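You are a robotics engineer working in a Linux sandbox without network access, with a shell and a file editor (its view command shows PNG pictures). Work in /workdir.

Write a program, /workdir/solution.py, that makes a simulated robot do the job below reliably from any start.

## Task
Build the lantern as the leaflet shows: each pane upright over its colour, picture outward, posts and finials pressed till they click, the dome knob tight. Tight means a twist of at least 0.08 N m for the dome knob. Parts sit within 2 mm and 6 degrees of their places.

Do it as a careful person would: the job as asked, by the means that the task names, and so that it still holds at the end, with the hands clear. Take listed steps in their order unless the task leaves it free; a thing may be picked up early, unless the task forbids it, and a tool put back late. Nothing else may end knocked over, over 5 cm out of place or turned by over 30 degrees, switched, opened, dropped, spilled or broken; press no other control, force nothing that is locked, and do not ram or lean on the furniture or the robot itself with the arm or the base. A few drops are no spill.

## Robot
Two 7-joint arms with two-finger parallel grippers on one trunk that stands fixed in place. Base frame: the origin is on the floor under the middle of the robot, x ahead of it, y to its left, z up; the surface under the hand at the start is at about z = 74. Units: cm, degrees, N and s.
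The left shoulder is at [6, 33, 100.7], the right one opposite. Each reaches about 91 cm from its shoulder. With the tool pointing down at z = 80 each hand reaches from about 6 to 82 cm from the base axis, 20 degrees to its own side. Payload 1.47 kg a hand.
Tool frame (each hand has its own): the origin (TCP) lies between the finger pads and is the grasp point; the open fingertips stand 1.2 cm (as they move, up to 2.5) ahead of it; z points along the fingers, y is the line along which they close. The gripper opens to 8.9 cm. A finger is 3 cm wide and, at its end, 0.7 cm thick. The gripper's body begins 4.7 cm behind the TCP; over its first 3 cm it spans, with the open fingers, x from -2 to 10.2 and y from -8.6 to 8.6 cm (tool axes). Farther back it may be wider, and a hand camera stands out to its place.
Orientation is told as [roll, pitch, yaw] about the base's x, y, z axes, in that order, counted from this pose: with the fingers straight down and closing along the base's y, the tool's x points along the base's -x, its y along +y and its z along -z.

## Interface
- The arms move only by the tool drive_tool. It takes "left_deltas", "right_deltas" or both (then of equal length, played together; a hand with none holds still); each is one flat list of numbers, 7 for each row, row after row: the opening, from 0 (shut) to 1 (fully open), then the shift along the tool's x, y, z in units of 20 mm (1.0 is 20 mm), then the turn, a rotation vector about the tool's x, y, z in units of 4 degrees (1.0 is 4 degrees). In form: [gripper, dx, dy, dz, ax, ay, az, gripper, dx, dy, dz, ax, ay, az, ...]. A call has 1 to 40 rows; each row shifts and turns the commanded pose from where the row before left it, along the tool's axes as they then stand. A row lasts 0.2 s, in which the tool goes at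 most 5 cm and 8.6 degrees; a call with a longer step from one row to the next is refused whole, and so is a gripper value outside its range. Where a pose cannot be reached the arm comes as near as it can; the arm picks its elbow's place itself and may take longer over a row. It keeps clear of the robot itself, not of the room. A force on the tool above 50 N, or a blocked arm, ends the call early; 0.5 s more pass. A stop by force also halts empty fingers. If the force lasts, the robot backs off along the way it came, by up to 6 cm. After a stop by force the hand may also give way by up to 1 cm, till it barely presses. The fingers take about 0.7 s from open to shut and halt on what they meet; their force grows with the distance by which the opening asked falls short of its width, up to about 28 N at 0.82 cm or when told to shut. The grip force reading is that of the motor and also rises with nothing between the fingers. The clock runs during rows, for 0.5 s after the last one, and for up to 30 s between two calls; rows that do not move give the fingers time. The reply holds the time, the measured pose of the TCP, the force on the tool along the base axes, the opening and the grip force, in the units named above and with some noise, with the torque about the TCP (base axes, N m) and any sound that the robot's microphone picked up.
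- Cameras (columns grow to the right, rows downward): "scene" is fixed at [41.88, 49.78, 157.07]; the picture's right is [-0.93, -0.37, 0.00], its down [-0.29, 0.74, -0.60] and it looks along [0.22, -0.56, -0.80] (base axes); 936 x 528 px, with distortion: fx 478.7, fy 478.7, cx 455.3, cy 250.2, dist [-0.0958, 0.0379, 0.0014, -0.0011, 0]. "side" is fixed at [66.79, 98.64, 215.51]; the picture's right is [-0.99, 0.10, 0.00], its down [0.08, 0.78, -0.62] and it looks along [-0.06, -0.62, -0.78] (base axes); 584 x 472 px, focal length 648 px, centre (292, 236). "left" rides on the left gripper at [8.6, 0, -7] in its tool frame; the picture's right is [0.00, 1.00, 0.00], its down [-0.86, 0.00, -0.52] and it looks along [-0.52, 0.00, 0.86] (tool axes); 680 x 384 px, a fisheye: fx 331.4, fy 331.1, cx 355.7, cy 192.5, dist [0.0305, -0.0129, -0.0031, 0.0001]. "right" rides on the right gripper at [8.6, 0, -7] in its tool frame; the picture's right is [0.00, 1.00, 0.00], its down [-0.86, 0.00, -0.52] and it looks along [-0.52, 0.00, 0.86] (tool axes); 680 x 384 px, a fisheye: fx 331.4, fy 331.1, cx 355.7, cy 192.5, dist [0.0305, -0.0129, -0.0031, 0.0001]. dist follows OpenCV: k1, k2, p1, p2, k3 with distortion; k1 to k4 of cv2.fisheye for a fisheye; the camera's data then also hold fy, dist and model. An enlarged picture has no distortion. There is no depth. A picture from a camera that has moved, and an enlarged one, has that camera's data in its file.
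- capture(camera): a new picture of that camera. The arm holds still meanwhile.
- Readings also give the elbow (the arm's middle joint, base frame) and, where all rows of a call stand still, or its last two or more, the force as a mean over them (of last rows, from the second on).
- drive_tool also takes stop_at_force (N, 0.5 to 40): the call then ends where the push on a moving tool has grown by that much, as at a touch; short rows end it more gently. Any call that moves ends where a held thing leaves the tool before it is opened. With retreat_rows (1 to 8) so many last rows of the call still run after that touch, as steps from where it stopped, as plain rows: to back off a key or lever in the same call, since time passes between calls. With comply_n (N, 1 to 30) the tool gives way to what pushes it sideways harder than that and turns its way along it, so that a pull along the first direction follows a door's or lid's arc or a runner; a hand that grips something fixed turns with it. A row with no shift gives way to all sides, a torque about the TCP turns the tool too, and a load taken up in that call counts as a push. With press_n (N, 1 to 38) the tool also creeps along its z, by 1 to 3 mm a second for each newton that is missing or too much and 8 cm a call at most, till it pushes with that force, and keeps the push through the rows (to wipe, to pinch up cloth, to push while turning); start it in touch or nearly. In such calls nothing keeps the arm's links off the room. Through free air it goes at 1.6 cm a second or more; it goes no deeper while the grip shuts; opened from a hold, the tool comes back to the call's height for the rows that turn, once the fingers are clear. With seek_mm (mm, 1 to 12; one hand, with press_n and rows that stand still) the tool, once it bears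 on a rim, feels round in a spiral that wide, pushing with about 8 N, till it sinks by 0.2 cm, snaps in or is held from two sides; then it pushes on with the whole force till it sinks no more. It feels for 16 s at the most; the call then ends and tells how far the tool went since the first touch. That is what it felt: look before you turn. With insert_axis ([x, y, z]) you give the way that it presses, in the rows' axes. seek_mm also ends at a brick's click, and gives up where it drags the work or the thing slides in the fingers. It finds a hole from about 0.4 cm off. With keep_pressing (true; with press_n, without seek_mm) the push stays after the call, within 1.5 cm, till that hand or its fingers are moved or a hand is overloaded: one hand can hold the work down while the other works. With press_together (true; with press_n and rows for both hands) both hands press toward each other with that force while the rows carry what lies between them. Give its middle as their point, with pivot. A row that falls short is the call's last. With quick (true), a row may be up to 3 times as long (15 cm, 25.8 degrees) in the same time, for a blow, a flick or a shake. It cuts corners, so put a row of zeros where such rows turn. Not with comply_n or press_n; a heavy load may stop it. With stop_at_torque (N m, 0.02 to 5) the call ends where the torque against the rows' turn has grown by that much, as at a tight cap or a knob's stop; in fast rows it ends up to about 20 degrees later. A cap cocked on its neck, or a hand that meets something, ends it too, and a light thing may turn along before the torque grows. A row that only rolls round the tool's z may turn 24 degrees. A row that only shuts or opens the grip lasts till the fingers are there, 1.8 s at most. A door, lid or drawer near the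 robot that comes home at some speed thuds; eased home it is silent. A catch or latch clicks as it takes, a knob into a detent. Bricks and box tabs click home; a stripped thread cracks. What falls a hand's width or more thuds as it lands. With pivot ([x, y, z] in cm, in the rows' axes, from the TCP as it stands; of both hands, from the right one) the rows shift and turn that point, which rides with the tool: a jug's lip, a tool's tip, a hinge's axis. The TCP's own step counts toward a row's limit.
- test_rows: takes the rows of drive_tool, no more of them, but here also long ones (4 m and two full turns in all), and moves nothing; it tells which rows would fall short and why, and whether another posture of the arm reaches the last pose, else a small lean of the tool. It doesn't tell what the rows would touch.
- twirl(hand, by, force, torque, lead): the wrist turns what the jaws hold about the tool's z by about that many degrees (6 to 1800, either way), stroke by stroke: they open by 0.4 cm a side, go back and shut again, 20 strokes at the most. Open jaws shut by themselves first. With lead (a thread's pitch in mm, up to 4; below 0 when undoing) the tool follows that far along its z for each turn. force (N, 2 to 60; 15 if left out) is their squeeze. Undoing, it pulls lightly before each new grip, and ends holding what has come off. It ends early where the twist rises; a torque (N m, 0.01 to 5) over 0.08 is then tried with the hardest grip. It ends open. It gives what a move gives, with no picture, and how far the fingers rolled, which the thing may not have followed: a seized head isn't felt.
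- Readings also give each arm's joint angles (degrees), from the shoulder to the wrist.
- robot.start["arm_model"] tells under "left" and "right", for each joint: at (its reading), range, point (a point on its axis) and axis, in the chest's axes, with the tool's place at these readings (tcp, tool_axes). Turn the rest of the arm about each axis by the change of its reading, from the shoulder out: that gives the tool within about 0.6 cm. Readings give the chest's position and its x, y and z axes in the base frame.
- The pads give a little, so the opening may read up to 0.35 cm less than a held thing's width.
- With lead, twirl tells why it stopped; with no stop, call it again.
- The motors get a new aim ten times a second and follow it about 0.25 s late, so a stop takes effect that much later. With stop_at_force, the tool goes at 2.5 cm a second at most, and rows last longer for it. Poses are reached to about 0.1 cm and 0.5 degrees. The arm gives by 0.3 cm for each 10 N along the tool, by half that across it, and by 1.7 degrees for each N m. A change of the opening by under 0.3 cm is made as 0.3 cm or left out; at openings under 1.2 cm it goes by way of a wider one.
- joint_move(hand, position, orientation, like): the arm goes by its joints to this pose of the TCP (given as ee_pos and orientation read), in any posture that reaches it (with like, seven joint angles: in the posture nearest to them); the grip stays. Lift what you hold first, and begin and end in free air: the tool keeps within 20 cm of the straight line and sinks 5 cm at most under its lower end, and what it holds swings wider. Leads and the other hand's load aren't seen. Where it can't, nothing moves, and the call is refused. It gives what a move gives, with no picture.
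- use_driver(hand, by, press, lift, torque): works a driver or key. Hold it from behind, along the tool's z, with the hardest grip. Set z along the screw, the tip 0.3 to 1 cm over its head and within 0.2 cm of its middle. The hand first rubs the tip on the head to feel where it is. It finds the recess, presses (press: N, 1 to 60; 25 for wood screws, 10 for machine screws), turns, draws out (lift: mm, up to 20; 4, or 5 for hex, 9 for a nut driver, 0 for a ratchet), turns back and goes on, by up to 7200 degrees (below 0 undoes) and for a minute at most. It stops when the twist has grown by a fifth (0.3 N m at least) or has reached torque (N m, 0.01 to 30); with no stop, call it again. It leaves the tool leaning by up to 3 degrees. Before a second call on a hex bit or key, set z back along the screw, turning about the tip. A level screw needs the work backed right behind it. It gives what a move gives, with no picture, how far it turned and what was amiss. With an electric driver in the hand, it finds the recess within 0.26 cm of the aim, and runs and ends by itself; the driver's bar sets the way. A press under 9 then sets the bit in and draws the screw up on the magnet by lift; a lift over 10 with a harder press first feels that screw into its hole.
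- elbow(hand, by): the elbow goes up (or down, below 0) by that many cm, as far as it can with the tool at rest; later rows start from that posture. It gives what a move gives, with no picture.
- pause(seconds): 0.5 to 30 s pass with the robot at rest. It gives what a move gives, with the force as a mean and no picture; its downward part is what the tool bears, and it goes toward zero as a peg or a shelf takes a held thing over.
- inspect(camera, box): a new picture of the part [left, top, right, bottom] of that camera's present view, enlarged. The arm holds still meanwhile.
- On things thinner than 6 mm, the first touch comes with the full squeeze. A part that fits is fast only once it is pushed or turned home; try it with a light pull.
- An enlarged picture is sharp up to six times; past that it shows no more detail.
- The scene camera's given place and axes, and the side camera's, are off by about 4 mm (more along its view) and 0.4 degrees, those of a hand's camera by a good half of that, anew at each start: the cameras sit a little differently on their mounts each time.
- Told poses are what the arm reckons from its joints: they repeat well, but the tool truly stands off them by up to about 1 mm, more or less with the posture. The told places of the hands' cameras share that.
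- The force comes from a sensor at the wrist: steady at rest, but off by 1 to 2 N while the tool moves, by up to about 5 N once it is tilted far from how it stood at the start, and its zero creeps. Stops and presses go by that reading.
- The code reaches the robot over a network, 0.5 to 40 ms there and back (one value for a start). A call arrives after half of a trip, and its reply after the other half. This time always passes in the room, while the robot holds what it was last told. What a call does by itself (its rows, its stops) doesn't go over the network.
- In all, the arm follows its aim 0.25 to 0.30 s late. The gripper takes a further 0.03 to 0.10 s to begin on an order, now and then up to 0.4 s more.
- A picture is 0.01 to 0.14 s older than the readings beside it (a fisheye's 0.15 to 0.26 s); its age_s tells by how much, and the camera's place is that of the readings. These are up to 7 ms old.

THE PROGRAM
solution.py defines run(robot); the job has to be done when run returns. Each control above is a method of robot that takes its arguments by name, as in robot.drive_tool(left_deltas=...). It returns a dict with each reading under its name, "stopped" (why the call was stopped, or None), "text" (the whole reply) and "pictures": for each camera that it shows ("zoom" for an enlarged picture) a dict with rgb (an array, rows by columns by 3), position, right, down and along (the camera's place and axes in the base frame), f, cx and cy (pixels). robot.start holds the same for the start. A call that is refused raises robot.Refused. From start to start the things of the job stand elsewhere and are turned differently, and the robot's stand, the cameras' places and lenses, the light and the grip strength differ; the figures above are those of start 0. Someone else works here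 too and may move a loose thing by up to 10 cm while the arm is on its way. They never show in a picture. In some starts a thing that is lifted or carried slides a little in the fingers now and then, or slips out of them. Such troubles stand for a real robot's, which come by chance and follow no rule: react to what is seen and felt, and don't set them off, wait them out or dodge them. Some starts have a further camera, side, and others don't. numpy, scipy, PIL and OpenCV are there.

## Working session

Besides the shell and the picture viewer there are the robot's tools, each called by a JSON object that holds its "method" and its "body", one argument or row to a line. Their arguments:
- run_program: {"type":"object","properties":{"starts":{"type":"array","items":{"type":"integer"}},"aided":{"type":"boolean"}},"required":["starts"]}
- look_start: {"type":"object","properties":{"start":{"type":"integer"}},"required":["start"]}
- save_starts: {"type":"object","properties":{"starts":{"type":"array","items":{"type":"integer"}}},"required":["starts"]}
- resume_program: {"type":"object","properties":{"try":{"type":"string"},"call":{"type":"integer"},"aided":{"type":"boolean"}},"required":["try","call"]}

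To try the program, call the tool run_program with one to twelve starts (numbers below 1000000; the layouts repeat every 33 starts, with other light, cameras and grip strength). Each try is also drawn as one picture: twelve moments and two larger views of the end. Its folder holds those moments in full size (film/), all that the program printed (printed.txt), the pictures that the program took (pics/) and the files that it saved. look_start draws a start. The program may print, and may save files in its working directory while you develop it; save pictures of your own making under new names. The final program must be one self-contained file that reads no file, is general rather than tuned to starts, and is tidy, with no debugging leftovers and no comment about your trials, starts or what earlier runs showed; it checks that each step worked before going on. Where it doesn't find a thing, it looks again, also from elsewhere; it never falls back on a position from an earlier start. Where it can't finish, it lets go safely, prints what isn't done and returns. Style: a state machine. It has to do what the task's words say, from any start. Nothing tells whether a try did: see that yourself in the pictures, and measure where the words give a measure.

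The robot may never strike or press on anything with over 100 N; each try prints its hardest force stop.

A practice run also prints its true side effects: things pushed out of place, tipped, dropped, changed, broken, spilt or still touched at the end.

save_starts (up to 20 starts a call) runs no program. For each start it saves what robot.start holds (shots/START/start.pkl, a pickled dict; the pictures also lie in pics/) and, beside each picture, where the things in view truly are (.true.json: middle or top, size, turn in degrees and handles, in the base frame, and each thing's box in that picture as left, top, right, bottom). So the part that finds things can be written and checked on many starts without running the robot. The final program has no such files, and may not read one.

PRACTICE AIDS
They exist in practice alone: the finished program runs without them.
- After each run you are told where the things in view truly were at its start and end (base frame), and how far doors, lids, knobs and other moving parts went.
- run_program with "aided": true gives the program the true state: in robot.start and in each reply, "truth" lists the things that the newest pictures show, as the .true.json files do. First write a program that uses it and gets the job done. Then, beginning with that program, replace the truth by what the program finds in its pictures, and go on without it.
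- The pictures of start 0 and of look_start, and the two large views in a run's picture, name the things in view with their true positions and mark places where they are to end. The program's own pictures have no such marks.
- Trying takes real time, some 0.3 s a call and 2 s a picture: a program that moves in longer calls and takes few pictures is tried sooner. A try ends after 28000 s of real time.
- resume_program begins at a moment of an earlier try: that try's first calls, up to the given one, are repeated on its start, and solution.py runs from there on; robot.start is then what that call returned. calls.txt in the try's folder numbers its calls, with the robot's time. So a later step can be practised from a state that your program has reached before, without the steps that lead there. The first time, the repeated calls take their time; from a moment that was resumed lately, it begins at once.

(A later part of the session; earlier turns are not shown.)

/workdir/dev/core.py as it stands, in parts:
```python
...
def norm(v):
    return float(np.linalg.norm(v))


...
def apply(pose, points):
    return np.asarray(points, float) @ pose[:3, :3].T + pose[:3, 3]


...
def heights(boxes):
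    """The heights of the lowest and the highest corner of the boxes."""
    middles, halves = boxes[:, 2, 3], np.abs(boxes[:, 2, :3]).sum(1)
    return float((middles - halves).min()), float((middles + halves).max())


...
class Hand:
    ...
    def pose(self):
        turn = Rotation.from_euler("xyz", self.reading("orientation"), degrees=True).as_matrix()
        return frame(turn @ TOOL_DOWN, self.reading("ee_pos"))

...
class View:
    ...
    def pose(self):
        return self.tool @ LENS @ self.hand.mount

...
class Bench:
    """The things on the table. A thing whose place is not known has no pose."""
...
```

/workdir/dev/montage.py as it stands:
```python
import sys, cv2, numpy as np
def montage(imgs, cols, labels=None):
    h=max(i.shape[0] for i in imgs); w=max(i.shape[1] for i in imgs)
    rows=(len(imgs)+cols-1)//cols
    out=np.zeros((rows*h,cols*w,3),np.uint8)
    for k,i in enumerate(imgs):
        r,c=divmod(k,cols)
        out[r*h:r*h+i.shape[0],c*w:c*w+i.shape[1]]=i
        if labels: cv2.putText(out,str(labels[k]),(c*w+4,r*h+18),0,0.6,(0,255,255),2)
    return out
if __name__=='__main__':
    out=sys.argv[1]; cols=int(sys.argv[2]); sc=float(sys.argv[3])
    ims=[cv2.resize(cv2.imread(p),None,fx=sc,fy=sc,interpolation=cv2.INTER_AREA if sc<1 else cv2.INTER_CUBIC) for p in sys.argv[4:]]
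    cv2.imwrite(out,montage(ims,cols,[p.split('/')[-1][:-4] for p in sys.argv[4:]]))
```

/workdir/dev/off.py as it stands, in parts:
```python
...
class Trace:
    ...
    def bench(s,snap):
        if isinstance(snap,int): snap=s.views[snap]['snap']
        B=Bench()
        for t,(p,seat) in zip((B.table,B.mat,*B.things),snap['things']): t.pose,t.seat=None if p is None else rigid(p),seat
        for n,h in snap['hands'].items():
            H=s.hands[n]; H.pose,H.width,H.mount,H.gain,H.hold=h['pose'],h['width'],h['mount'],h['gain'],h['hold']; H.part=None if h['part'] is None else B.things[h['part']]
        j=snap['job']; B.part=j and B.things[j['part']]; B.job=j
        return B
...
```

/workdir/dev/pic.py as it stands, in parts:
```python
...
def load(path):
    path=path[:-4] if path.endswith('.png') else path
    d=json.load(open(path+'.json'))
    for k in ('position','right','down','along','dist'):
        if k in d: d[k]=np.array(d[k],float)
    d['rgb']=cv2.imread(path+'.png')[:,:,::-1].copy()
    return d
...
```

```bash
cd /workdir; for s in 348 349 350 355; do echo "=========== $s"; grep -n -B9 -A1 "TROUBLE" <(grep -v "view\|fly" runs/024_start$s/keep/log.txt) | cut -c1-200 | head -48; done
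```

```text
=========== 348
583- 998  998.8    grip 3.15 -> 3.08 [-0.  -0.1  0.3]
584- 999 1001.2 CHOOSE [1388s]
585-1005 1012.0    found finial [ 49.36 -27.07  75.7 ] tilt 0 heading 0 0.6s
586-1006 1012.0 PICK [1396s] finial right seat [53.5 -8.9 87.3] cost 0.0
587-1009 1018.9    fit finial x1 support 0.84 [-0.01 -0.05  0.  ] [0.5 0.1 0.6]
588-1012 1025.1    grip 0.00 -> 1.75 [-0.1 -0.1  0.1]
589-1013 1026.6 JOIN [1406s]
590-1015 1030.6    HEARD thud
591-1015 1030.6    stopped drive_tool stopped in row 18 (right hand): the held thing left the tool; the commanded pose is now the measured one
592:1015 1030.6 !! TROUBLE the finial slipped out of the fingers
593-1015 1030.6 RECOVER [1411s]
--
634-1154 1254.7 SET_DOWN [1617s]
635-1165 1271.4    feel 1.20 left 0.33 z 77.34 force [-0.  -0.2  2.1] aside [-0.01 -0.02] calls 8
636-1167 1274.1    grip 3.15 -> 3.11 [ 0.  -0.   0.1]
637-1168 1276.5 CHOOSE [1639s]
638-1174 1287.1    found finial [ 49.29 -27.05  75.7 ] tilt 0 heading 0 0.5s
639-1175 1287.1 PICK [1647s] finial right seat [44.2  0.7 87.3] cost 0.0
640-1178 1294.1    fit finial x1 support 0.83 [ 0.01 -0.03  0.01] [0.5 0.  0.8]
641-1181 1300.5    grip 0.00 -> 0.00 [-0.2 -0.1  0.1]
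642-1182 1302.0    grip 3.35 -> 3.29 [-0.2 -0.   0.1]
643:1182 1302.0 !! TROUBLE the fingers did not close well on the finial
644-1182 1302.0 RECOVER [1656s]
--
662-1255 1434.2    fit roof x1 support 0.89 [ 0.01  0.01 -0.01] [-0.1  0.   0. ]
663-1255 1434.2    fit finial x1 support 0.67 [0.06 0.02 0.02] [ 0.1  0.2 -0.1]
664-1255 1434.2 CHOOSE [1770s]
665-1255 1434.2 FASTEN [1770s]
666-1258 1440.2    fit roof x1 support 0.73 [-0.02  0.05 -0.  ] [ 0.3 -0.1 -0.2]
667-1268 1453.4    HEARD snap
668-1268 1453.4    feel 1.50 left 0.87 z 92.70 force [-0.6 -0.8  9.3] aside [0.04 0.06] calls 8
669-1272 1458.4 CHOOSE [1799s]
670-1279 1472.6    found finial [ 64.45 -12.4   74.94] tilt 116 heading -51 0.5s
671:1279 1472.6 !! TROUBLE there is no way to handle the finial
672-1279 1472.6 RECOVER [1810s]
673-1279 1472.6 SURVEY [1810s]
674-1304 1527.6    survey missing [] 4s
675-1304 1527.6      mat [46.6, -4.1, 74.4] t0 h-0 | base [49.0, -4.1, 75.8] t0 h-0 | leafle [79.9, -4.8, 87.7] t0 h0 | post r [59.1, -25.8, 75.5] t0 h0 | pane r [38.0, 17.5, 75.1] t0 h0 | pane r [54.
676-1304 1527.6 CHOOSE [1851s]
677-1310 1542.0    found finial [ 64.45 -12.34  75.07] tilt 116 heading -51 0.5s
678:1310 1542.0 !! TROUBLE there is no way to handle the finial
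679-1310 1542.0 RECOVER [1862s]
680-1310 1542.0 SURVEY [1862s]
681-1336 1598.0    survey missing [] 4s
682-1336 1598.0      mat [46.5, -4.1, 74.4] t0 h-0 | base [49.0, -4.1, 75.8] t0 h-1 | leafle [79.9, -5.2, 87.7] t0 h0 | post r [59.0, -25.7, 75.5] t0 h180 | pane r [38.0, 17.4, 75.1] t0 h0 | pane r [5
683-1336 1598.0 CHOOSE [1903s]
684-1342 1613.1    found finial [ 64.45 -12.36  75.06] tilt 116 heading -51 0.5s
685:1342 1613.1 !! TROUBLE there is no way to handle the finial
=========== 349
8-  67  146.5 PICK [179s] tea light left seat [64.   1.  75.6] cost 0.0
9-  70  153.3    fit tea light x1 support 0.93 [ 0.05  0.02 -0.01] [-0.2  1.8  2.6]
10-  75  162.6    grip 0.00 -> 3.69 [ 0.  -0.  -0.2]
11-  76  164.2 JOIN [189s]
12-  80  168.4    fit base x1 support 0.89 [ 0.05  0.03 -0.  ] [-0.   0.3  0.1]
13-  80  168.4    fit base x1 support 0.92 [-0.08  0.21  0.06] [ 0.2 -0.  -0. ]
14-  80  168.4    fit tea light x2 support 0.63 [-0.04 -0.12  0.07] [-0.1  0.9 -0. ]
15-  80  168.4    fit tea light x2 support 0.63 [-0.05 -0.12  0.07] [-0.1  1.  -0. ]
16-  81  170.7    stopped drive_tool stopped in row 5 (left hand): the held thing left the tool; the commanded pose is now the measured one
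17:  81  170.7 !! TROUBLE the tea light slipped out of the fingers
18-  81  170.7 RECOVER [198s]
19-  85  176.0 SURVEY [203s]
20- 112  237.0    survey missing ['tea light'] 14s
21- 112  237.0      mat [61.5, 1.0, 74.2] t0 h0 | base [64.0, 1.0, 75.6] t0 h-0 | roof [62.1, -25.2, 75.9] t1 h0 | post [74.1, -12.6, 81.1] t0 h3 | post [74.1, -28.2, 81.1] t0 h5 | post [74.1, -23.0, 
22: 112  237.0 !! TROUBLE the tea light is not to be seen
23- 112  237.0 RECOVER [259s]
24- 112  237.0 SURVEY [259s]
25- 139  311.3    survey missing ['tea light'] 15s
26- 139  311.3      mat [61.5, 1.0, 74.2] t0 h0 | base [64.0, 1.0, 75.6] t0 h0 | roof [62.1, -25.2, 75.9] t1 h0 | post [74.1, -28.2, 81.1] t0 h8 | post [74.1, -23.0, 81.1] t0 h86 | post [74.1, -17.8, 
27- 139  311.3 CHOOSE [326s]
28: 139  311.3 !! TROUBLE the tea light is not to be seen
29- 139  311.3 RECOVER [326s]
=========== 350
223- 677 1054.3    fit roof x1 support 0.70 [ 0.   -0.06  0.12] [ 0.  -0.2 -0. ]
224- 690 1070.9    HEARD snap
225- 690 1070.9    feel 1.50 left 0.73 z 92.65 force [-1.9  2.1 20.6] aside [ 0.22 -0.14] calls 12
226- 695 1077.2 CHOOSE [1244s]
227- 705 1104.3    found finial [ 39.6  -17.89  75.62] tilt 89 heading -105 0.6s
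228- 706 1104.3    test: right hand would fall short: row 10, 11 (row 10: joint 7 at its end (1 is at the shoulder); short by 4.5 cm and 1.0 degrees; another posture of the arm reaches the last pose)
229- 707 1104.3    test: right hand would fall short: row 10 (row 10: joint 7 at its end (1 is at the shoulder); short by 3.0 cm and 1.0 degrees; another posture of the arm reaches the last pose)
230- 708 1104.3 PICK [1264s] finial right mat [ 50.5 -24.3  75. ] cost 0.9
231- 711 1110.2    fit finial x1 support 0.95 [-0.02 -0.04  0.01] [-1.1  0.4 -0. ]
232: 714 1114.6 !! TROUBLE the fingers met something on their way down
233- 714 1114.6 RECOVER [1270s]
--
389-1016 1458.8    test: right hand would fall short: row 15, 16, 17, 18, 19 (row 15: the arm would meet the robot's body; short by 2.0 cm and 0.0 degrees; another posture of the arm reaches the last 
390-1017 1458.8    test: right hand would fall short: row 12, 13, 14, 15, 16, 17, 18, 19, 20 (row 12: the arm would meet the robot's body; short by 0.5 cm and 11.0 degrees; another posture of the arm 
391-1018 1458.8    test: right hand would fall short: row 12, 13, 14, 15, 16, 17, 18, 19, 20, 21 (row 12: the arm would meet the robot's body; short by 0.2 cm and 4.0 degrees; another posture of the a
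392-1019 1458.8    test: right hand would fall short: row 11 (row 11: the arm would meet the robot's body; short by 7.1 cm and 0.0 degrees; another posture of the arm reaches the last pose)
393-1020 1458.8    test: right hand would fall short: row 11, 12 (row 11: the arm would meet the robot's body; short by 8.1 cm and 0.0 degrees; another posture of the arm reaches the last pose)
394-1021 1458.8    test: right hand would fall short: row 10, 11, 12, 13 (row 10: the arm would meet the robot's body; short by 2.0 cm and 0.0 degrees; another posture of the arm reaches the last pose
395-1022 1458.8    test: right hand would fall short: row 10, 11, 12, 13 (row 10: the arm would meet the robot's body; short by 5.9 cm and 0.0 degrees; another posture of the arm reaches the last pose
396-1023 1458.8    test: right hand would fall short: row 8, 9, 10, 11, 12, 13 (row 8: the arm would meet the robot's body; short by 0.5 cm and 11.0 degrees; another posture of the arm reaches the las
397-1024 1458.8    test: right hand would fall short: row 9, 10, 11, 12, 13, 14 (row 9: the arm would meet the robot's body; short by 0.7 cm and 19.0 degrees; another posture of the arm reaches the la
398:1024 1458.8 !! TROUBLE there is no way to handle the finial
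399-1024 1458.8 RECOVER [1679s]
--
528-1181 1540.2    test: right hand would fall short: row 16, 17, 18, 19 (row 16: the arm would meet the robot's body; short by 5.8 cm and 0.0 degrees; another posture of the arm reaches the last pose
529-1182 1540.2    test: right hand would fall short: row 3, 4, 5, 6, 7, 8, 9, 10, 11, 12, 13, 14, 15, 16, 17, 18, 19, 20, 21, 22, 23, 24, 25, 26, 27 (row 3: the arm would meet the robot's body; short
530-1183 1540.2    test: right hand would fall short: row 2, 3, 4, 5, 6, 7, 8, 9, 10, 11, 12, 13, 14, 15, 16, 17, 18, 19, 20, 21, 22, 23, 24, 25, 26, 27, 28 (row 2: the arm would meet the robot's body
531-1184 1540.2    test: right hand would fall short: row 16, 17, 18 (row 16: the arm would meet the robot's body; short by 6.4 cm and 0.0 degrees; another posture of the arm reaches the last pose)
532-1185 1540.2    test: right hand would fall short: row 16, 18, 19, 20 (row 16: the arm would meet the robot's body; short by 11.7 cm and 0.0 degrees; another posture of the arm reaches the last pos
533-1186 1540.2    test: right hand would fall short: row 16, 17, 18 (row 16: the arm would meet the robot's body; short by 9.7 cm and 0.0 degrees; another posture of the arm reaches the last pose)
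534-1187 1540.2    test: right hand would fall short: row 15, 16, 17, 18 (row 15: the arm would meet the robot's body; short by 1.8 cm and 0.0 degrees; another posture of the arm reaches the last pose
535-1188 1540.2    test: right hand would fall short: row 2, 3, 4, 5, 6, 7, 8, 9, 10, 11, 12, 13, 14, 15, 16, 17, 18, 19, 20, 21, 22, 23, 24, 25, 26, 27, 28 (row 2: the arm would meet the robot's body
536-1189 1540.2    test: right hand would fall short: row 3, 4, 5, 6, 7, 8, 9, 10, 11, 12, 13, 14, 15, 16, 17, 18, 19, 20, 21, 22, 23, 24, 25, 26, 27, 28, 29 (row 3: the arm would meet the robot's bod
537:1189 1540.2 !! TROUBLE there is no way to handle the finial
538-1189 1540.2 RECOVER [1906s]
--
655-1333 1613.2    test: right hand would fall short: row 15, 16, 17, 18 (row 15: the arm would meet the robot's body; short by 2.0 cm and 0.0 degrees; another posture of the arm reaches the last pose
656-1334 1613.2    test: right hand would fall short: row 2, 3, 4, 5, 6, 7, 8, 9, 10, 11, 12, 13, 14, 15, 16, 17, 18, 19, 20, 21, 22, 23, 24, 25, 26, 27, 28, 29 (row 2: the arm would meet the robot's 
657-1335 1613.2    test: right hand would fall short: row 3, 4, 5, 6, 7, 8, 9, 10, 11, 12, 13, 14, 15, 16, 17, 18, 19, 20, 21, 22, 23, 24, 25, 26 (row 3: the arm would meet the robot's body; short by 
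658-1336 1613.2    test: right hand would fall short: row 16, 17, 18 (row 16: the arm would meet the robot's body; short by 6.8 cm and 0.0 degrees; another posture of the arm reaches the last pose)
659-1337 1613.2    test: right hand would fall short: row 16, 17, 18, 19, 20, 21, 22, 23, 24 (row 16: the arm would meet the robot's body; short by 12.4 cm and 0.0 degrees; another posture of the arm 
660-1338 1613.2    test: right hand would fall short: row 16, 17, 18 (row 16: the arm would meet the robot's body; short by 9.7 cm and 0.0 degrees; another posture of the arm reaches the last pose)
661-1339 1613.2    test: right hand would fall short: row 15, 16, 17, 18 (row 15: the arm would meet the robot's body; short by 2.0 cm and 0.0 degrees; another posture of the arm reaches the last pose
662-1340 1613.2    test: right hand would fall short: row 2, 3, 4, 5, 6, 7, 8, 9, 10, 11, 12, 13, 14, 15, 16, 17, 18, 19, 20, 21, 22, 23, 24, 25, 26, 27, 28, 29 (row 2: the arm would meet the robot's 
663-1341 1613.2    test: right hand would fall short: row 3, 4, 5, 6, 7, 8, 9, 10, 11, 12, 13, 14, 15, 16, 17, 18, 19, 20, 21, 22, 23, 24, 25, 26 (row 3: the arm would meet the robot's body; short by 
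664:1341 1613.2 !! TROUBLE there is no way to handle the finial
665-1341 1613.2 RECOVER [2120s]
=========== 355
123- 370  584.3 VERIFY [654s]
124- 371  584.3    fit base x1 support 0.89 [0.03 0.01 0.01] [-0.   0.1 -0.1]
125- 371  584.3    fit pane x1 support 0.81 [-0.01  0.   -0.01] [-0.6 -0.  -0.1]
126- 371  584.3 CHOOSE [655s]
127- 374  590.9 PICK [658s] pane left seat [63.7 -3.9 76.8] cost 1.2
128- 377  599.5    fit pane x1 support 0.62 [0.13 0.09 0.01] [ 1.   1.3 -0.3]
129- 383  609.8    grip 0.00 -> 0.29 [0.7 0.3 0.1]
130- 384  611.6 JOIN [672s]
131- 388  619.1    fit base x1 support 0.10 [-0.24  0.2  -0.01] [0.  0.  0.8]
132: 388  619.1 !! TROUBLE the lantern is not where it was
133- 388  619.1 RECOVER [685s]
--
135- 407  657.3    test: left hand would fall short: row 4, 6, 7 (row 4: the arm would meet the robot's body; short by 3.2 cm and 0.0 degrees; another posture of the arm reaches the last pose)
136- 408  657.3    test: left hand would fall short: row 1, 2, 5, 6, 7, 8 (row 1: the arm would meet the robot's body; short by 3.1 cm and 0.0 degrees; another posture of the arm reaches the last pose
137- 409  657.3    test: left hand would fall short: row 1, 2, 3, 4, 5, 6, 7, 8, 9, 10, 11, 12, 13, 14, 15, 16, 17, 18, 19, 20, 21, 22, 23, 24, 25, 26, 27, 28 (row 1: the arm would meet the robot's bo
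138- 410  657.3    test: left hand would fall short: row 1, 2, 3, 4, 7, 8, 9, 10 (row 1: the arm would meet the robot's body; short by 3.1 cm and 0.0 degrees; another posture of the arm reaches the la
139- 411  657.3    test: left hand would fall short: row 1, 2, 3, 4, 5, 6, 7, 8, 9, 10, 11, 12, 13, 14, 15, 16, 17, 18, 19, 20, 21, 22, 23, 24, 25, 26, 27, 28, 29, 30 (row 1: the arm would meet the ro
140- 417  668.4    survey missing [] 9s
141- 417  668.4      mat [56.5, -4.0, 74.4] t0 h0 | base [60.3, -11.0, 75.8] t0 h-46 | roof [50.2, -26.7, 76.1] t1 h6 | leafle [89.9, -4.6, 87.7] t0 h2 | post r [69.5, -25.5, 75.5] t0 h-0 | pane r [48
142- 417  668.4 CHOOSE [769s]
143- 417  668.4 JOIN [769s]
144: 417  668.4 !! TROUBLE the left hand finds no way
145- 417  668.4 RECOVER [769s]
146- 417  668.4 SURVEY [769s]
147- 444  736.1    survey missing [] 10s
148- 444  736.1      mat [56.5, -4.0, 74.4] t0 h0 | base [60.3, -11.0, 75.8] t0 h-46 | roof [50.2, -26.7, 76.1] t1 h5 | leafle [89.9, -5.1, 87.7] t0 h2 | post r [69.1, -25.6, 75.5] t0 h-179 | pane r [
149- 444  736.1 CHOOSE [868s]
150- 444  736.1 JOIN [868s]
151: 444  736.1 !! TROUBLE the left hand finds no way
152- 444  736.1 RECOVER [868s]
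```

```bash
cd /workdir; cat runs/024_start355/printed.txt | head -30; sed -n '/371  584.3 CHOOSE/,/388  619.1 RECOVER/p' runs/024_start355/keep/log.txt | cut -c1-200; cat > /tmp/t1.py <<'E'
import sys; sys.path.insert(0,'/workdir/dev')
import pickle,numpy as np
d=pickle.load(open(sys.argv[1]+'/keep/trace.pkl','rb'))
last=None
for i,v in enumerate(d['views']):
    tr=v['snap']['truth'] or []
    for t in tr:
        if 'base' in t.get('name',''):
            k=(tuple(np.round(t.get('middle',t.get('top')),1)),round(t.get('turn',0),0))
            if k!=last: print(i,v['snap']['call'],v['snap']['state'],k); last=k
print(tr[:2])
E
python3 /tmp/t1.py runs/024_start355; python3 /tmp/t1.py runs/024_start343;  python3 /tmp/t1.py runs/024_start360
```

```text
join: the lantern is not where it was
join: the left hand finds no way
join: the left hand finds no way
[444 calls, 64 views, 868s real, t=736]
 371  584.3 CHOOSE [655s]
 373  590.9    fly right True [ 38.9 -34.9 113.3] lean 26 cam -123 [ -8. -36.  -9. 127.  20.  81. 106.] slack 25.0
 374  590.9 PICK [658s] pane left seat [63.7 -3.9 76.8] cost 1.2
 376  599.5    fly left True [63.2 11.2 90.3] lean 11 cam -89 [-124.  -39.  137.   84.   16.   66.  -76.] slack 9.1
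 377  599.5    view 48 left f=671
 377  599.5    fit pane x1 support 0.62 [0.13 0.09 0.01] [ 1.   1.3 -0.3]
 383  609.8    grip 0.00 -> 0.29 [0.7 0.3 0.1]
 384  611.6 JOIN [672s]
 386  619.1    fly left True [63.8 -3.7 97.5] lean 10 cam 90 [-124.  -54.  122.   54.   53.   88.  102.] slack 2.8
 387  619.1    view 49 left f=463
 388  619.1    view 50 right f=1212
 388  619.1    fit base x1 support 0.10 [-0.24  0.2  -0.01] [0.  0.  0.8]
 388  619.1 !! TROUBLE the lantern is not where it was
 388  619.1 RECOVER [685s]Traceback (most recent call last):
  File "/tmp/t1.py", line 9, in <module>
    k=(tuple(np.round(t.get('middle',t.get('top')),1)),round(t.get('turn',0),0))
             ~~~~~~~~^^^^^^^^^^^^^^^^^^^^^^^^^^^^^^^^
    return _wrapfunc(a, 'round', decimals=decimals, out=out)
    return _wrapit(obj, method, *args, **kwds)
    result = getattr(arr, method)(*args, **kwds)
TypeError: unsupported operand type(s) for *: 'NoneType' and 'float'
Traceback (most recent call last):
  File "/tmp/t1.py", line 9, in <module>
    k=(tuple(np.round(t.get('middle',t.get('top')),1)),round(t.get('turn',0),0))
             ~~~~~~~~^^^^^^^^^^^^^^^^^^^^^^^^^^^^^^^^
TypeError: unsupported operand type(s) for *: 'NoneType' and 'float'
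Traceback (most recent call last):
  File "/tmp/t1.py", line 9, in <module>
    k=(tuple(np.round(t.get('middle',t.get('top')),1)),round(t.get('turn',0),0))
             ~~~~~~~~^^^^^^^^^^^^^^^^^^^^^^^^^^^^^^^^
TypeError: unsupported operand type(s) for *: 'NoneType' and 'float'
```

```bash
cd /workdir; cat > /tmp/t1.py <<'E'
import sys; sys.path.insert(0,'/workdir/dev')
import pickle,numpy as np
d=pickle.load(open(sys.argv[1]+'/keep/trace.pkl','rb'))
if len(sys.argv)>2:
    for t in d['views'][3]['snap']['truth']: print(t)
E
python3 /tmp/t1.py runs/024_start355 1 | cut -c1-400; ls runs/024_start355/pics | head
```

```text
{'name': 'battery tea light', 'centre': [72.9, -6.2, 76.6], 'size': [3.8, 3.8, 3.7], 'yaw': 32.0, 'tilt': 0, 'foot_top_z': [74.8, 78.5]}
{'name': 'blue pane', 'centre': [63.8, 12.3, 80.3], 'size': [8.5, 0.3, 9.9], 'yaw': -90.0, 'tilt': 2, 'foot_top_z': [75.4, 85.3]}
{'name': 'green pane', 'centre': [47.8, 12.3, 80.3], 'size': [8.5, 0.3, 9.9], 'yaw': -90.0, 'tilt': 2, 'foot_top_z': [75.4, 85.3]}
{'name': 'yellow pane', 'centre': [63.8, 22.7, 80.3], 'size': [8.5, 0.3, 9.9], 'yaw': -90.0, 'tilt': 2, 'foot_top_z': [75.4, 85.3]}
{'name': 'red pane', 'centre': [47.8, 22.7, 80.3], 'size': [8.5, 0.3, 9.9], 'yaw': -90.0, 'tilt': 2, 'foot_top_z': [75.4, 85.3]}
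{'name': 'lantern roof', 'centre': [50.1, -26.7, 77.6], 'size': [12.4, 12.4, 5.6], 'yaw': 95.0, 'tilt': 0, 'foot_top_z': [74.8, 80.4]}
{'name': 'grooved post', 'centre': [69.0, -17.7, 80.8], 'size': [1.6, 1.6, 10.9], 'yaw': -90.0, 'tilt': 0, 'foot_top_z': [75.4, 86.3]}
{'name': 'grooved post', 'centre': [69.0, -22.9, 80.8], 'size': [1.6, 1.6, 10.9], 'yaw': -90.0, 'tilt': 0, 'foot_top_z': [75.4, 86.3]}
{'name': 'grooved post', 'centre': [69.0, -28.1, 80.8], 'size': [1.6, 1.6, 10.9], 'yaw': -90.0, 'tilt': 0, 'foot_top_z': [75.4, 86.3]}
{'name': 'grooved post', 'centre': [69.0, -33.3, 80.8], 'size': [1.6, 1.6, 10.9], 'yaw': -90.0, 'tilt': 0, 'foot_top_z': [75.4, 86.3]}
{'name': 'corner finial', 'centre': [70.5, 5.7, 75.7], 'size': [1.8, 1.8, 2.8], 'yaw': -32.0, 'tilt': 90, 'foot_top_z': [74.6, 76.8]}
{'name': 'corner finial', 'centre': [41.0, -13.3, 75.7], 'size': [1.8, 1.8, 2.8], 'yaw': -28.0, 'tilt': 90, 'foot_top_z': [74.6, 76.8]}
{'name': 'corner finial', 'centre': [39.4, -6.3, 75.2], 'size': [1.8, 1.8, 2.8], 'yaw': 138.0, 'tilt': 70, 'foot_top_z': [73.6, 76.8]}
{'name': 'corner finial', 'centre': [41.1, -33.1, 75.7], 'size': [1.8, 1.8, 2.8], 'yaw': 91.0, 'tilt': 90, 'foot_top_z': [74.6, 76.8]}
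{'name': 'dome knob', 'centre': [49.3, -16.7, 76.2], 'size': [2.8, 2.8, 3.8], 'yaw': 75.0, 'tilt': 90, 'foot_top_z': [74.4, 77.9]}
{'name': 'front pane rack', 'centre': [48.0, 17.5, 75.9], 'size': [21.6, 5.2, 2.2], 'yaw': -90.0, 'tilt': 0, 'foot_top_z': [74.8, 77.0]}
000_left.json
000_left.png
000_right.json
000_right.png
000_scene.json
000_scene.png
000_side.json
000_side.png
001_right.json
001_right.png
```

```bash
cd /workdir; cat > /tmp/t1.py <<'E'
import sys; sys.path.insert(0,'/workdir/dev')
import pickle,numpy as np
d=pickle.load(open(sys.argv[1]+'/keep/trace.pkl','rb'))
last=None; name=sys.argv[2] if len(sys.argv)>2 else 'base'
for i,v in enumerate(d['views']):
    tr=v['snap']['truth'] or []
    ks=[(tuple(t['centre']),t['yaw'],t['tilt']) for t in tr if name in t['name']]
    if ks and ks!=last: print(i,v['snap']['call'],v['snap']['state'],ks); last=ks
E
for s in 355 343 360 333; do echo == $s; python3 /tmp/t1.py runs/024_start$s; done; grep -h "twirl" runs/024*/keep/log.txt | cut -c1-200
```

```text
== 355
2 14 survey [((59.0, -4.0, 75.8), -90.0, 0)]
45 337 join [((59.0, -3.9, 75.8), -90.0, 0)]
49 387 join [((60.3, -11.0, 75.8), -136.0, 0)]
== 343
1 11 survey [((64.0, -4.0, 75.8), -90.0, 0)]
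64 459 verify [((64.0, -4.0, 75.8), -89.0, 0)]
73 624 verify [((64.0, -4.1, 75.8), -89.0, 0)]
97 809 survey [((64.0, -4.0, 75.8), -89.0, 0)]
166 1320 check [((63.8, -3.8, 75.8), -100.0, 0)]
== 360
2 14 survey [((59.0, 6.0, 75.8), -90.0, 0)]
55 477 verify [((58.9, 6.0, 75.8), -89.0, 0)]
59 521 verify [((58.9, 6.0, 75.8), -90.0, 0)]
72 626 verify [((59.0, 6.0, 75.8), -90.0, 0)]
114 992 check [((59.0, 6.0, 75.8), -97.0, 0)]
== 333
2 14 survey [((54.0, 1.0, 75.8), -90.0, 0)]
54 503 join [((54.0, 1.1, 75.8), -90.0, 0)]
62 609 verify [((54.0, 1.0, 75.8), -90.0, 0)]
125 1184 check [((53.9, 1.0, 75.8), -94.0, 0)]
1178 1901.5    twirl 1030.0 [53.9, 0.99, 94.27] [-1.1, -1.9, 0.3] 4.17
1179 1961.4    twirl 910.0 [53.86, 1.08, 94.1] [-1.2, -1.9, 0.3] 4.17
1180 1995.0    stopped twirl the twist at the wrist rose to the torque asked for
1180 1995.0    twirl 206.0 [53.9, 0.97, 94.01] [-1.4, -2.0, 0.3] 4.17
1207 2056.7    twirl 960.0 [64.13, 5.85, 93.89] [-1.3, -0.1, 0.3] 4.23
1208 2118.9    twirl 890.0 [64.1, 5.91, 93.8] [-0.8, 0.3, -0.1] 4.23
1209 2153.9    stopped twirl the twist at the wrist rose to the torque asked for
1209 2153.9    twirl 282.0 [64.15, 5.84, 93.81] [-0.8, -0.1, 0.6] 4.32
1060 1707.2    twirl 970.0 [49.03, -3.88, 93.92] [0.2, -1.0, 0.4] 4.24
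1061 1769.1    twirl 900.0 [49.05, -3.94, 93.52] [0.1, -1.2, 0.0] 4.24
1062 1803.9    stopped twirl the twist at the wrist rose to the torque asked for
1062 1803.9    twirl 289.0 [49.0, -3.85, 93.42] [0.1, -1.3, 0.1] 4.28
1314 2187.7    twirl 930.0 [63.86, -3.8, 93.9] [0.1, -0.2, 0.0] 4.21
1315 2247.5    twirl 920.0 [63.87, -3.74, 93.67] [0.1, -0.1, 0.0] 4.21
1316 2281.8    stopped twirl the twist at the wrist rose to the torque asked for
1316 2281.8    twirl 284.0 [63.81, -3.78, 93.61] [0.1, -0.1, 0.2] 4.17
 986 1643.2    twirl 1050.0 [59.01, 5.94, 93.88] [-0.9, -1.1, 0.0] 4.23
 987 1702.4    twirl 900.0 [58.94, 6.16, 93.73] [-1.0, -0.8, 0.2] 4.23
 988 1734.7    stopped twirl the twist at the wrist rose to the torque asked for
 988 1734.7    twirl 183.0 [58.93, 6.13, 93.71] [-1.1, -0.8, 0.0] 4.32
```

View /workdir/runs/024_start355/film.png

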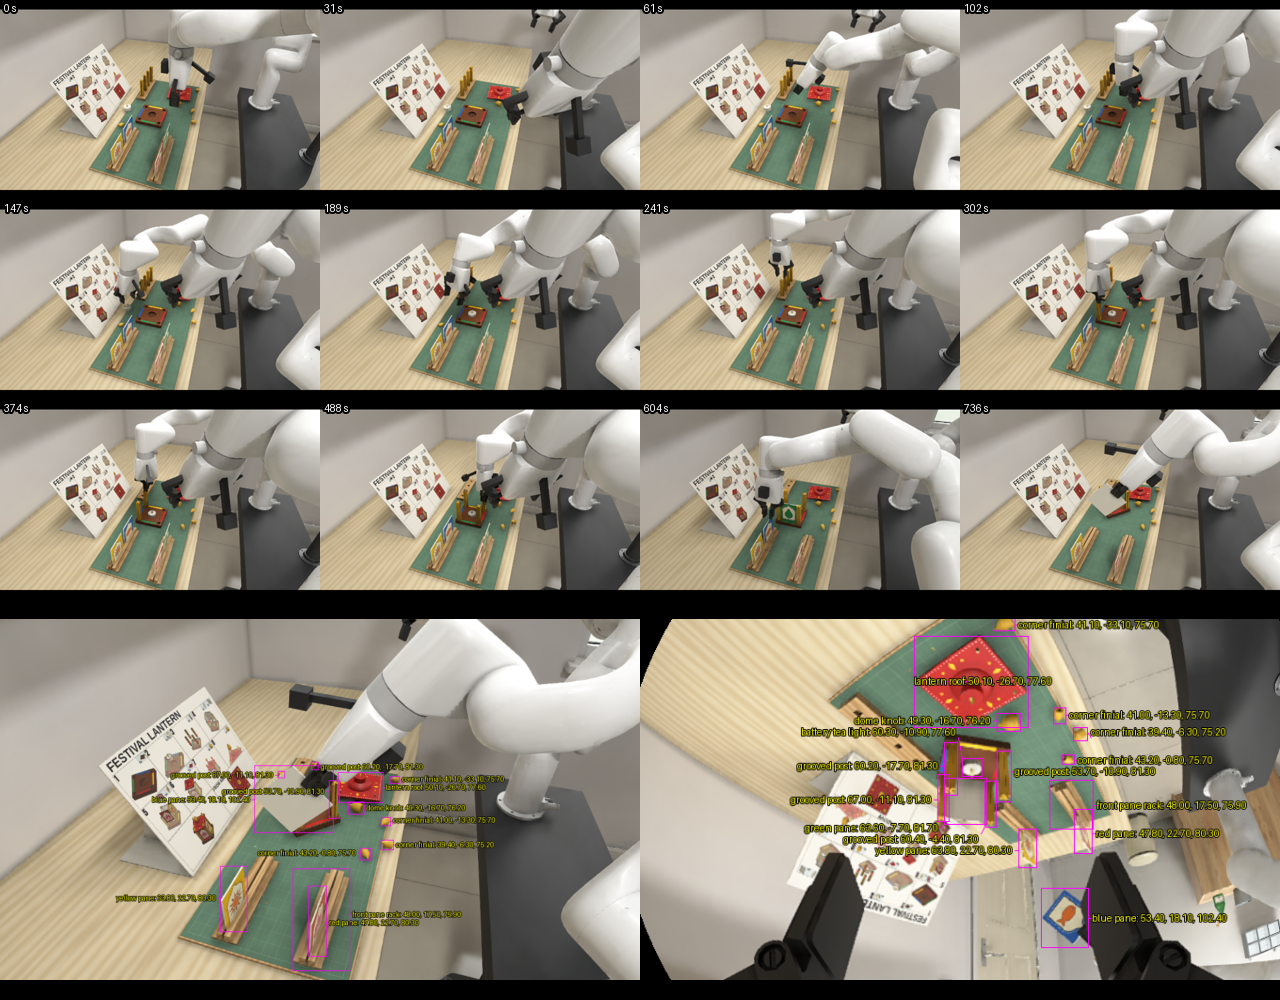

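```bash
cd /workdir; cat /tmp/k.py; python3 /tmp/k.py runs/024_start355 48 49 50; python3 /tmp/t1.py runs/024_start355 "blue pane" | tail -8; cat > /tmp/t2.py <<'E'
import sys; sys.path.insert(0,'/workdir/dev')
from off import *
T=Trace(sys.argv[1]); B=T.bench(49)
print(B.part.pose, B.part.middle, heights(B.part.boxes))
E
python3 /tmp/t2.py runs/024_start355; sed -n 383,389p runs/024_start355/calls.txt
```

```text
import sys; sys.path.insert(0,'/workdir/dev')
from off import *
T=Trace(sys.argv[1]); ims=[]
for i in map(int,sys.argv[2:]):
    v=T.view(i); im=fitsize(v.picture['rgb'][:,:,::-1].copy(),560); cv2.putText(im,f'{i} {T.views[i]["snap"]["state"]}',(5,20),0,0.7,(0,255,255),2); ims.append(im)
cv2.imwrite('view/a.png',montage(ims,3))
54 406 survey [((33.2, 3.3, 103.0), -180.0, 3)]
55 414 survey [((33.1, 33.3, 103.1), 180.0, 3)]
56 417 survey [((53.2, 25.3, 102.0), 0.0, 47)]
57 423 survey [((41.6, 17.9, 107.2), 123.0, 19)]
60 435 survey [((33.8, -3.7, 103.7), -180.0, 1)]
61 438 survey [((29.7, 12.2, 95.8), 180.0, 1)]
62 441 survey [((33.8, 26.3, 103.7), -180.0, 1)]
63 444 survey [((53.4, 18.1, 102.4), 0.0, 43)]
[[ 1.    -0.001 -0.005 63.759]
 [ 0.001  1.     0.003 -3.876]
 [ 0.005 -0.003  1.    88.764]
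 [ 0.     0.     0.     1.   ]] [63.736 -3.859 93.714] (88.74896901692, 98.67811254499497)
383 609.8 s drive_tool
384 611.6 s drive_tool
385 611.6 s test_rows
386 619.1 s drive_tool
387 619.1 s inspect
388 619.2 s inspect
389 620.6 s drive_tool
```

View /workdir/view/a.png

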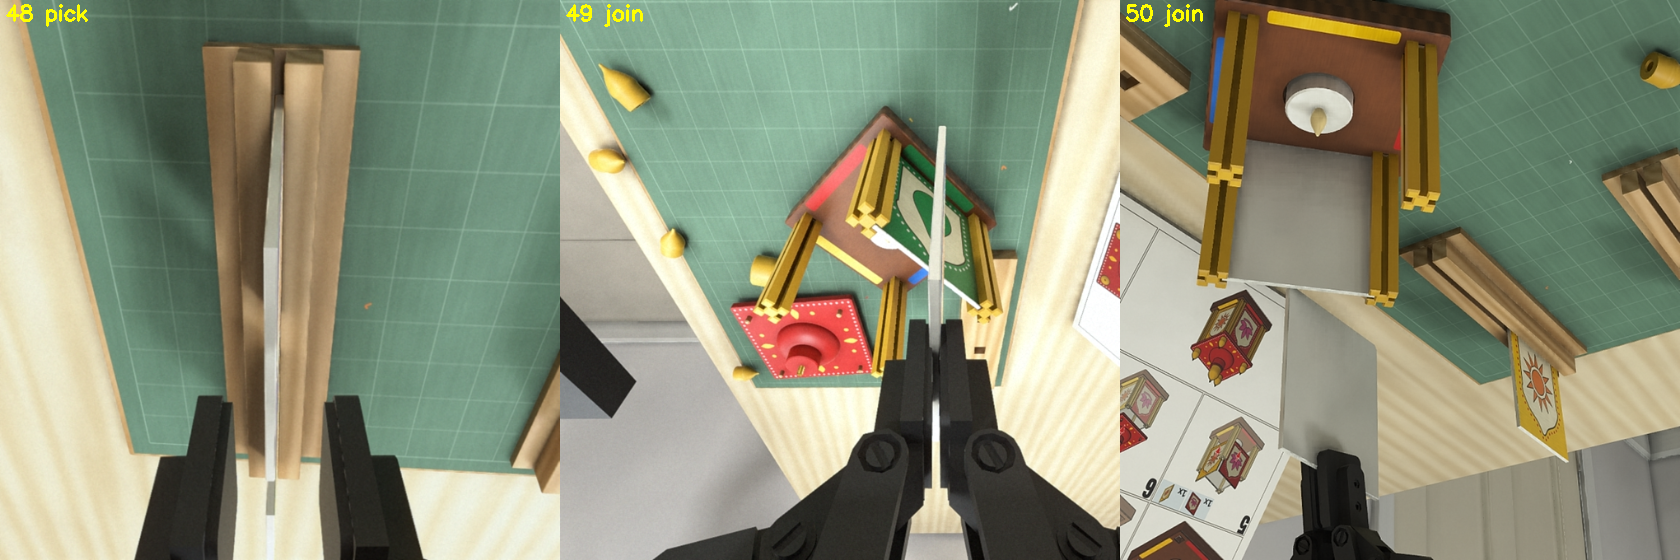

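```bash
cd /workdir; python3 /tmp/t1.py runs/024_start355 "blue pane" | head -12 | tail -9; cat > /tmp/t2.py <<'E'
import sys; sys.path.insert(0,'/workdir/dev')
from off import *
T=Trace(sys.argv[1]); B=T.bench(49)
h=T.views[49]['snap']['hands']['left']; h0=T.views[48]['snap']['hands']['left']
print(h0['joints'],h['joints'])
for t in T.views[49]['snap']['truth']:
    if 'pane' in t['name'] or 'post' in t['name'] or 'knob' in t['name']: print(t)
E
python3 /tmp/t2.py runs/024_start355; ls runs/024_start355/film
```

```text
51 395 survey [((40.0, 25.3, 107.5), 123.0, 15)]
54 406 survey [((33.2, 3.3, 103.0), -180.0, 3)]
55 414 survey [((33.1, 33.3, 103.1), 180.0, 3)]
56 417 survey [((53.2, 25.3, 102.0), 0.0, 47)]
57 423 survey [((41.6, 17.9, 107.2), 123.0, 19)]
60 435 survey [((33.8, -3.7, 103.7), -180.0, 1)]
61 438 survey [((29.7, 12.2, 95.8), 180.0, 1)]
62 441 survey [((33.8, 26.3, 103.7), -180.0, 1)]
63 444 survey [((53.4, 18.1, 102.4), 0.0, 43)]
[-124.3  -38.9  137.1   84.5   16.1   66.1  -76.1] [-124.   -53.5  121.6   54.5   53.1   87.6  101.9]
{'name': 'blue pane', 'centre': [64.0, -3.9, 91.4], 'size': [8.5, 0.3, 9.9], 'yaw': 90.0, 'tilt': 3, 'foot_top_z': [86.4, 96.4]}
{'name': 'green pane', 'centre': [63.6, -7.7, 81.7], 'size': [8.5, 0.3, 9.9], 'yaw': 134.0, 'tilt': 0, 'foot_top_z': [76.7, 86.6]}
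{'name': 'yellow pane', 'centre': [63.8, 22.7, 80.3], 'size': [8.5, 0.3, 9.9], 'yaw': -90.0, 'tilt': 2, 'foot_top_z': [75.4, 85.3]}
{'name': 'red pane', 'centre': [47.8, 22.7, 80.3], 'size': [8.5, 0.3, 9.9], 'yaw': -90.0, 'tilt': 2, 'foot_top_z': [75.4, 85.3]}
{'name': 'grooved post', 'centre': [67.0, -11.1, 81.3], 'size': [1.6, 1.6, 10.9], 'yaw': -46.0, 'tilt': 0, 'foot_top_z': [75.9, 86.8]}
{'name': 'grooved post', 'centre': [60.2, -17.7, 81.3], 'size': [1.6, 1.6, 10.9], 'yaw': -46.0, 'tilt': 0, 'foot_top_z': [75.9, 86.8]}
{'name': 'grooved post', 'centre': [60.4, -4.4, 81.3], 'size': [1.6, 1.6, 10.9], 'yaw': -46.0, 'tilt': 0, 'foot_top_z': [75.9, 86.8]}
{'name': 'grooved post', 'centre': [53.7, -10.9, 81.3], 'size': [1.6, 1.6, 10.9], 'yaw': -46.0, 'tilt': 0, 'foot_top_z': [75.9, 86.8]}
{'name': 'dome knob', 'centre': [49.3, -16.7, 76.2], 'size': [2.8, 2.8, 3.8], 'yaw': 75.0, 'tilt': 90, 'foot_top_z': [74.4, 77.9]}
00_0s.png
01_31s.png
02_61s.png
03_102s.png
04_147s.png
05_189s.png
06_241s.png
07_302s.png
08_374s.png
09_488s.png
10_604s.png
11_736s.png
```

```bash
cd /workdir; cat > /tmp/t3.py <<'E'
import sys; sys.path.insert(0,'/workdir/dev')
from off import *
import glob
NAMES={'pane':'pane','post':'post','tea light':'tea light','roof':'roof','finial':'finial','dome knob':'knob'}
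for f in sorted(glob.glob('runs/024_*')):
    d=pickle.load(open(f+'/keep/trace.pkl','rb')); out=[]
    for i,v in enumerate(d['views']):
        s=v['snap']
        if s['state']!='join' or v['hand']!=s['job']['hand'] or not s['truth']: continue
        B=Bench(); part=B.things[s['job']['part']]; pose=s['things'][2+s['job']['part']][0]
        top=heights(pose@part.shape.boxes)[1]
        c=[t for t in s['truth'] if NAMES[part.shape.name] in t['name'] and 'rack' not in t['name']]
        if not c: continue
        t=min(c,key=lambda t:norm(np.array(t['centre'])-apply(pose,part.shape.middle)))
        dz=t['foot_top_z'][1]-top; dxy=np.array(t['centre'][:2])-apply(pose,part.shape.middle)[:2]
        if abs(dz)>0.25 or norm(dxy)>0.4 or t['tilt']>2: out.append(f"{i}:{part.shape.name} dz{dz:.1f} dxy{dxy.round(1)} t{t['tilt']}")
    print(f,out)
E
python3 /tmp/t3.py
```

```text
runs/024_start333 ['58:pane dz0.3 dxy[ 0.  -0.1] t3']
runs/024_start335 []
runs/024_start337 ['30:tea light dz0.3 dxy[-0.  -0.1] t3', '78:pane dz-0.7 dxy[0.1 0.1] t0', '138:dome knob dz0.2 dxy[-0.2  0. ] t5']
runs/024_start338 ['57:pane dz-0.2 dxy[ 0.5 -0. ] t1', '80:finial dz-0.3 dxy[-0.1 -0.1] t0']
runs/024_start340 ['64:roof dz-0.6 dxy[-0.  0.] t0']
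runs/024_start343 ['55:post dz-0.3 dxy[-0.2 -0. ] t1', '126:finial dz0.2 dxy[-0.  -0.1] t4']
runs/024_start347 ['42:pane dz-0.5 dxy[-0. -0.] t1', '51:pane dz-0.6 dxy[ 0. -0.] t1']
runs/024_start348 ['56:pane dz-0.3 dxy[-0.   0.1] t0']
runs/024_start349 []
runs/024_start350 ['20:tea light dz0.2 dxy[ 0. -0.] t3', '55:pane dz-0.3 dxy[-0. -0.] t1']
runs/024_start355 ['49:pane dz-2.3 dxy[ 0.3 -0. ] t3']
runs/024_start360 []
```

```bash
cd /workdir; sed -n '/ 695 1077.2 CHOOSE/,/ 714 1114.6 RECOVER/p' runs/024_start350/keep/log.txt | cut -c1-170; grep -B12 -m1 "1024 1458.8 !! TROUBLE" runs/024_start350/keep/log.txt | cut -c1-120 | head -2; grep "fly\|found" runs/024_start350/keep/log.txt | awk '$1>840 && $1<1000' | cut -c1-150| tail -8; python3 /tmp/t1.py runs/024_start350 finial | tail -12 | cut -c1-220; grep -h "test:" runs/024*/keep/log.txt | sed 's/.*(row [0-9]*: //; s/short by.*degrees//' | sort | uniq -c | sort -rn | head
```

```text
 695 1077.2 CHOOSE [1244s]
 697 1082.0    fly left True [ 33.9  36.9 113.3] lean 26 cam 123 [-36. -42.   3. 129.  28.  93.  90.] slack 26.6
 700 1093.8    fly right True [ 39.6 -21.8  89.3] lean 0 cam -90 [-129.   20.  148.  147.  -13.   51.  119.] slack 34.1
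 701 1093.8    view 76 right f=841
 704 1104.3    fly right True [ 35.7 -17.9  89.3] lean 0 cam 180 [ -77.   61.  113.  146.  -55.   78. -109.] slack 35.9
 705 1104.3    view 77 right f=852
 705 1104.3    found finial [ 39.6  -17.89  75.62] tilt 89 heading -105 0.6s
 706 1104.3    test: right hand would fall short: row 10, 11 (row 10: joint 7 at its end (1 is at the shoulder); short by 4.5 cm and 1.0 degrees; another posture of the a
 707 1104.3    test: right hand would fall short: row 10 (row 10: joint 7 at its end (1 is at the shoulder); short by 3.0 cm and 1.0 degrees; another posture of the arm r
 708 1104.3 PICK [1264s] finial right mat [ 50.5 -24.3  75. ] cost 0.9
 710 1110.2    fly right True [ 39.4 -18.6  83.4] lean 1 cam -105 [ -60.  101.  106.  140.  -85.  110. -175.] slack 34.8
 711 1110.2    view 78 right f=606
 711 1110.2    fit finial x1 support 0.95 [-0.02 -0.04  0.01] [-1.1  0.4 -0. ]
 714 1114.6 !! TROUBLE the fingers met something on their way down
 714 1114.6 RECOVER [1270s]
1013 1458.8    test: right hand would fall short: row 16, 17, 18 (row 16: the arm would meet the robot's body; short by 
1014 1458.8    test: right hand would fall short: row 15, 16, 17 (row 15: the arm would meet the robot's body; short by 
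 872 1380.3    found finial [ 50.4  -24.5   75.69] tilt 0 heading 0 0.8s
 875 1387.4    fly right True [ 50.4 -24.5  83.5] lean 0 cam -90 [-106.  -18.  116.  130.   24.   44.   83.] slack 26.5
 882 1401.0    fly right True [49.2 10.7 92.7] lean 0 cam 0 [-103.  -38.  135.   82.   27.   72.   30.] slack 8.5
 905 1431.4    fly right True [48.9 10.5 98.5] lean 0 cam 121 [-111.  -31.  147.   76.   17.   77.  -84.] slack 6.8
 921 1453.7    fly right True [ 33.1 -28.1  88.5] lean 0 cam 120 [-127.   45.  137.  160.  -34.   61.  -82.] slack 41.3
 925 1453.7    fly right False [ 26.8 -31.5  86.4] lean 20 cam 180 [-127.   45.  137.  160.  -34.   61.  -82.] slack 56.6
 927 1458.8    fly right True [ 38.4 -29.6  88.5] lean 0 cam 30 [-139.   26.  146.  152.  -18.   51.  -10.] slack 37.0
 928 1458.8    found finial [ 35.02 -31.58  74.86] tilt 115 heading -129 0.5s
69 591 choose [((44.3, -9.4, 75.7), -29.0, 90), ((39.4, -18.3, 75.7), -14.0, 90), ((34.7, -31.9, 74.7), 18.0, 116), ((50.5, 36.5, 76.2), -107.0, 0)]
72 607 join [((44.3, -9.4, 75.7), -29.0, 90), ((39.4, -18.3, 75.7), -14.0, 90), ((34.7, -31.9, 74.7), 18.0, 116), ((58.8, 10.7, 91.3), 13.0, 1)]
74 674 verify [((44.3, -9.4, 75.7), -29.0, 90), ((39.4, -18.3, 75.7), -14.0, 90), ((34.7, -31.9, 74.7), 18.0, 116), ((58.6, 10.8, 89.0), 14.0, 0)]
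76 701 choose [((44.3, -9.4, 75.7), -29.0, 90), ((39.4, -18.3, 75.7), -14.0, 90), ((34.7, -31.9, 74.7), 18.0, 116), ((58.6, 10.8, 88.9), 14.0, 0)]
89 770 choose [((50.5, 36.5, 76.2), 74.0, 0), ((39.4, -18.3, 75.7), -14.0, 90), ((34.7, -31.9, 74.7), 18.0, 116), ((58.6, 10.8, 88.9), 14.0, 0)]
92 784 join [((58.7, 1.4, 91.4), -15.0, 0), ((39.4, -18.3, 75.7), -14.0, 90), ((34.7, -31.9, 74.7), 18.0, 116), ((58.6, 10.8, 88.9), 14.0, 0)]
94 803 verify [((58.7, 1.4, 89.0), -15.0, 0), ((39.4, -18.3, 75.7), -14.0, 90), ((34.7, -31.9, 74.7), 18.0, 116), ((58.6, 10.8, 88.9), 14.0, 0)]
96 832 choose [((58.7, 1.4, 88.9), -15.0, 0), ((39.4, -18.3, 75.7), -14.0, 90), ((34.7, -31.9, 74.7), 18.0, 116), ((58.7, 10.8, 88.9), 14.0, 0)]
99 869 choose [((58.7, 1.4, 88.9), -15.0, 0), ((50.4, -24.5, 76.2), -125.0, 0), ((34.7, -31.9, 74.7), 18.0, 116), ((58.7, 10.8, 88.9), 14.0, 0)]
102 883 join [((58.7, 1.4, 88.9), -15.0, 0), ((49.2, 10.7, 91.4), -34.0, 0), ((34.7, -31.9, 74.7), 18.0, 116), ((58.7, 10.8, 88.9), 14.0, 0)]
104 903 verify [((58.7, 1.4, 88.9), -15.0, 0), ((49.2, 10.7, 89.0), -34.0, 0), ((34.7, -31.9, 74.7), 18.0, 116), ((58.6, 10.8, 88.9), 14.0, 0)]
106 922 choose [((58.7, 1.4, 88.9), -15.0, 0), ((49.2, 10.7, 88.9), -34.0, 0), ((34.7, -31.9, 74.7), 18.0, 116), ((58.6, 10.8, 88.9), 14.0, 0)]
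    521 the arm would meet the robot's body; ; another posture of the arm reaches the last pose)
    104 the arm would meet the other arm; ; another posture of the arm reaches the last pose)
     12 the arm would meet the robot's body; ; another posture of t
     11 the arm would meet the robot's body; ; another posture of the arm reac
      7 the arm would meet the robot's body; ; another posture of 
      6 the arm would meet the robot's body; ; another posture of the arm reaches the last 
      6 the arm would meet the robot's body; ; another posture of the arm r
      6 the arm would meet the robot's body; ; another posture 
      6 the arm would meet the robot's body; ; another post
      4 the arm would meet the other arm; ; another posture of the arm reaches the last pos
```

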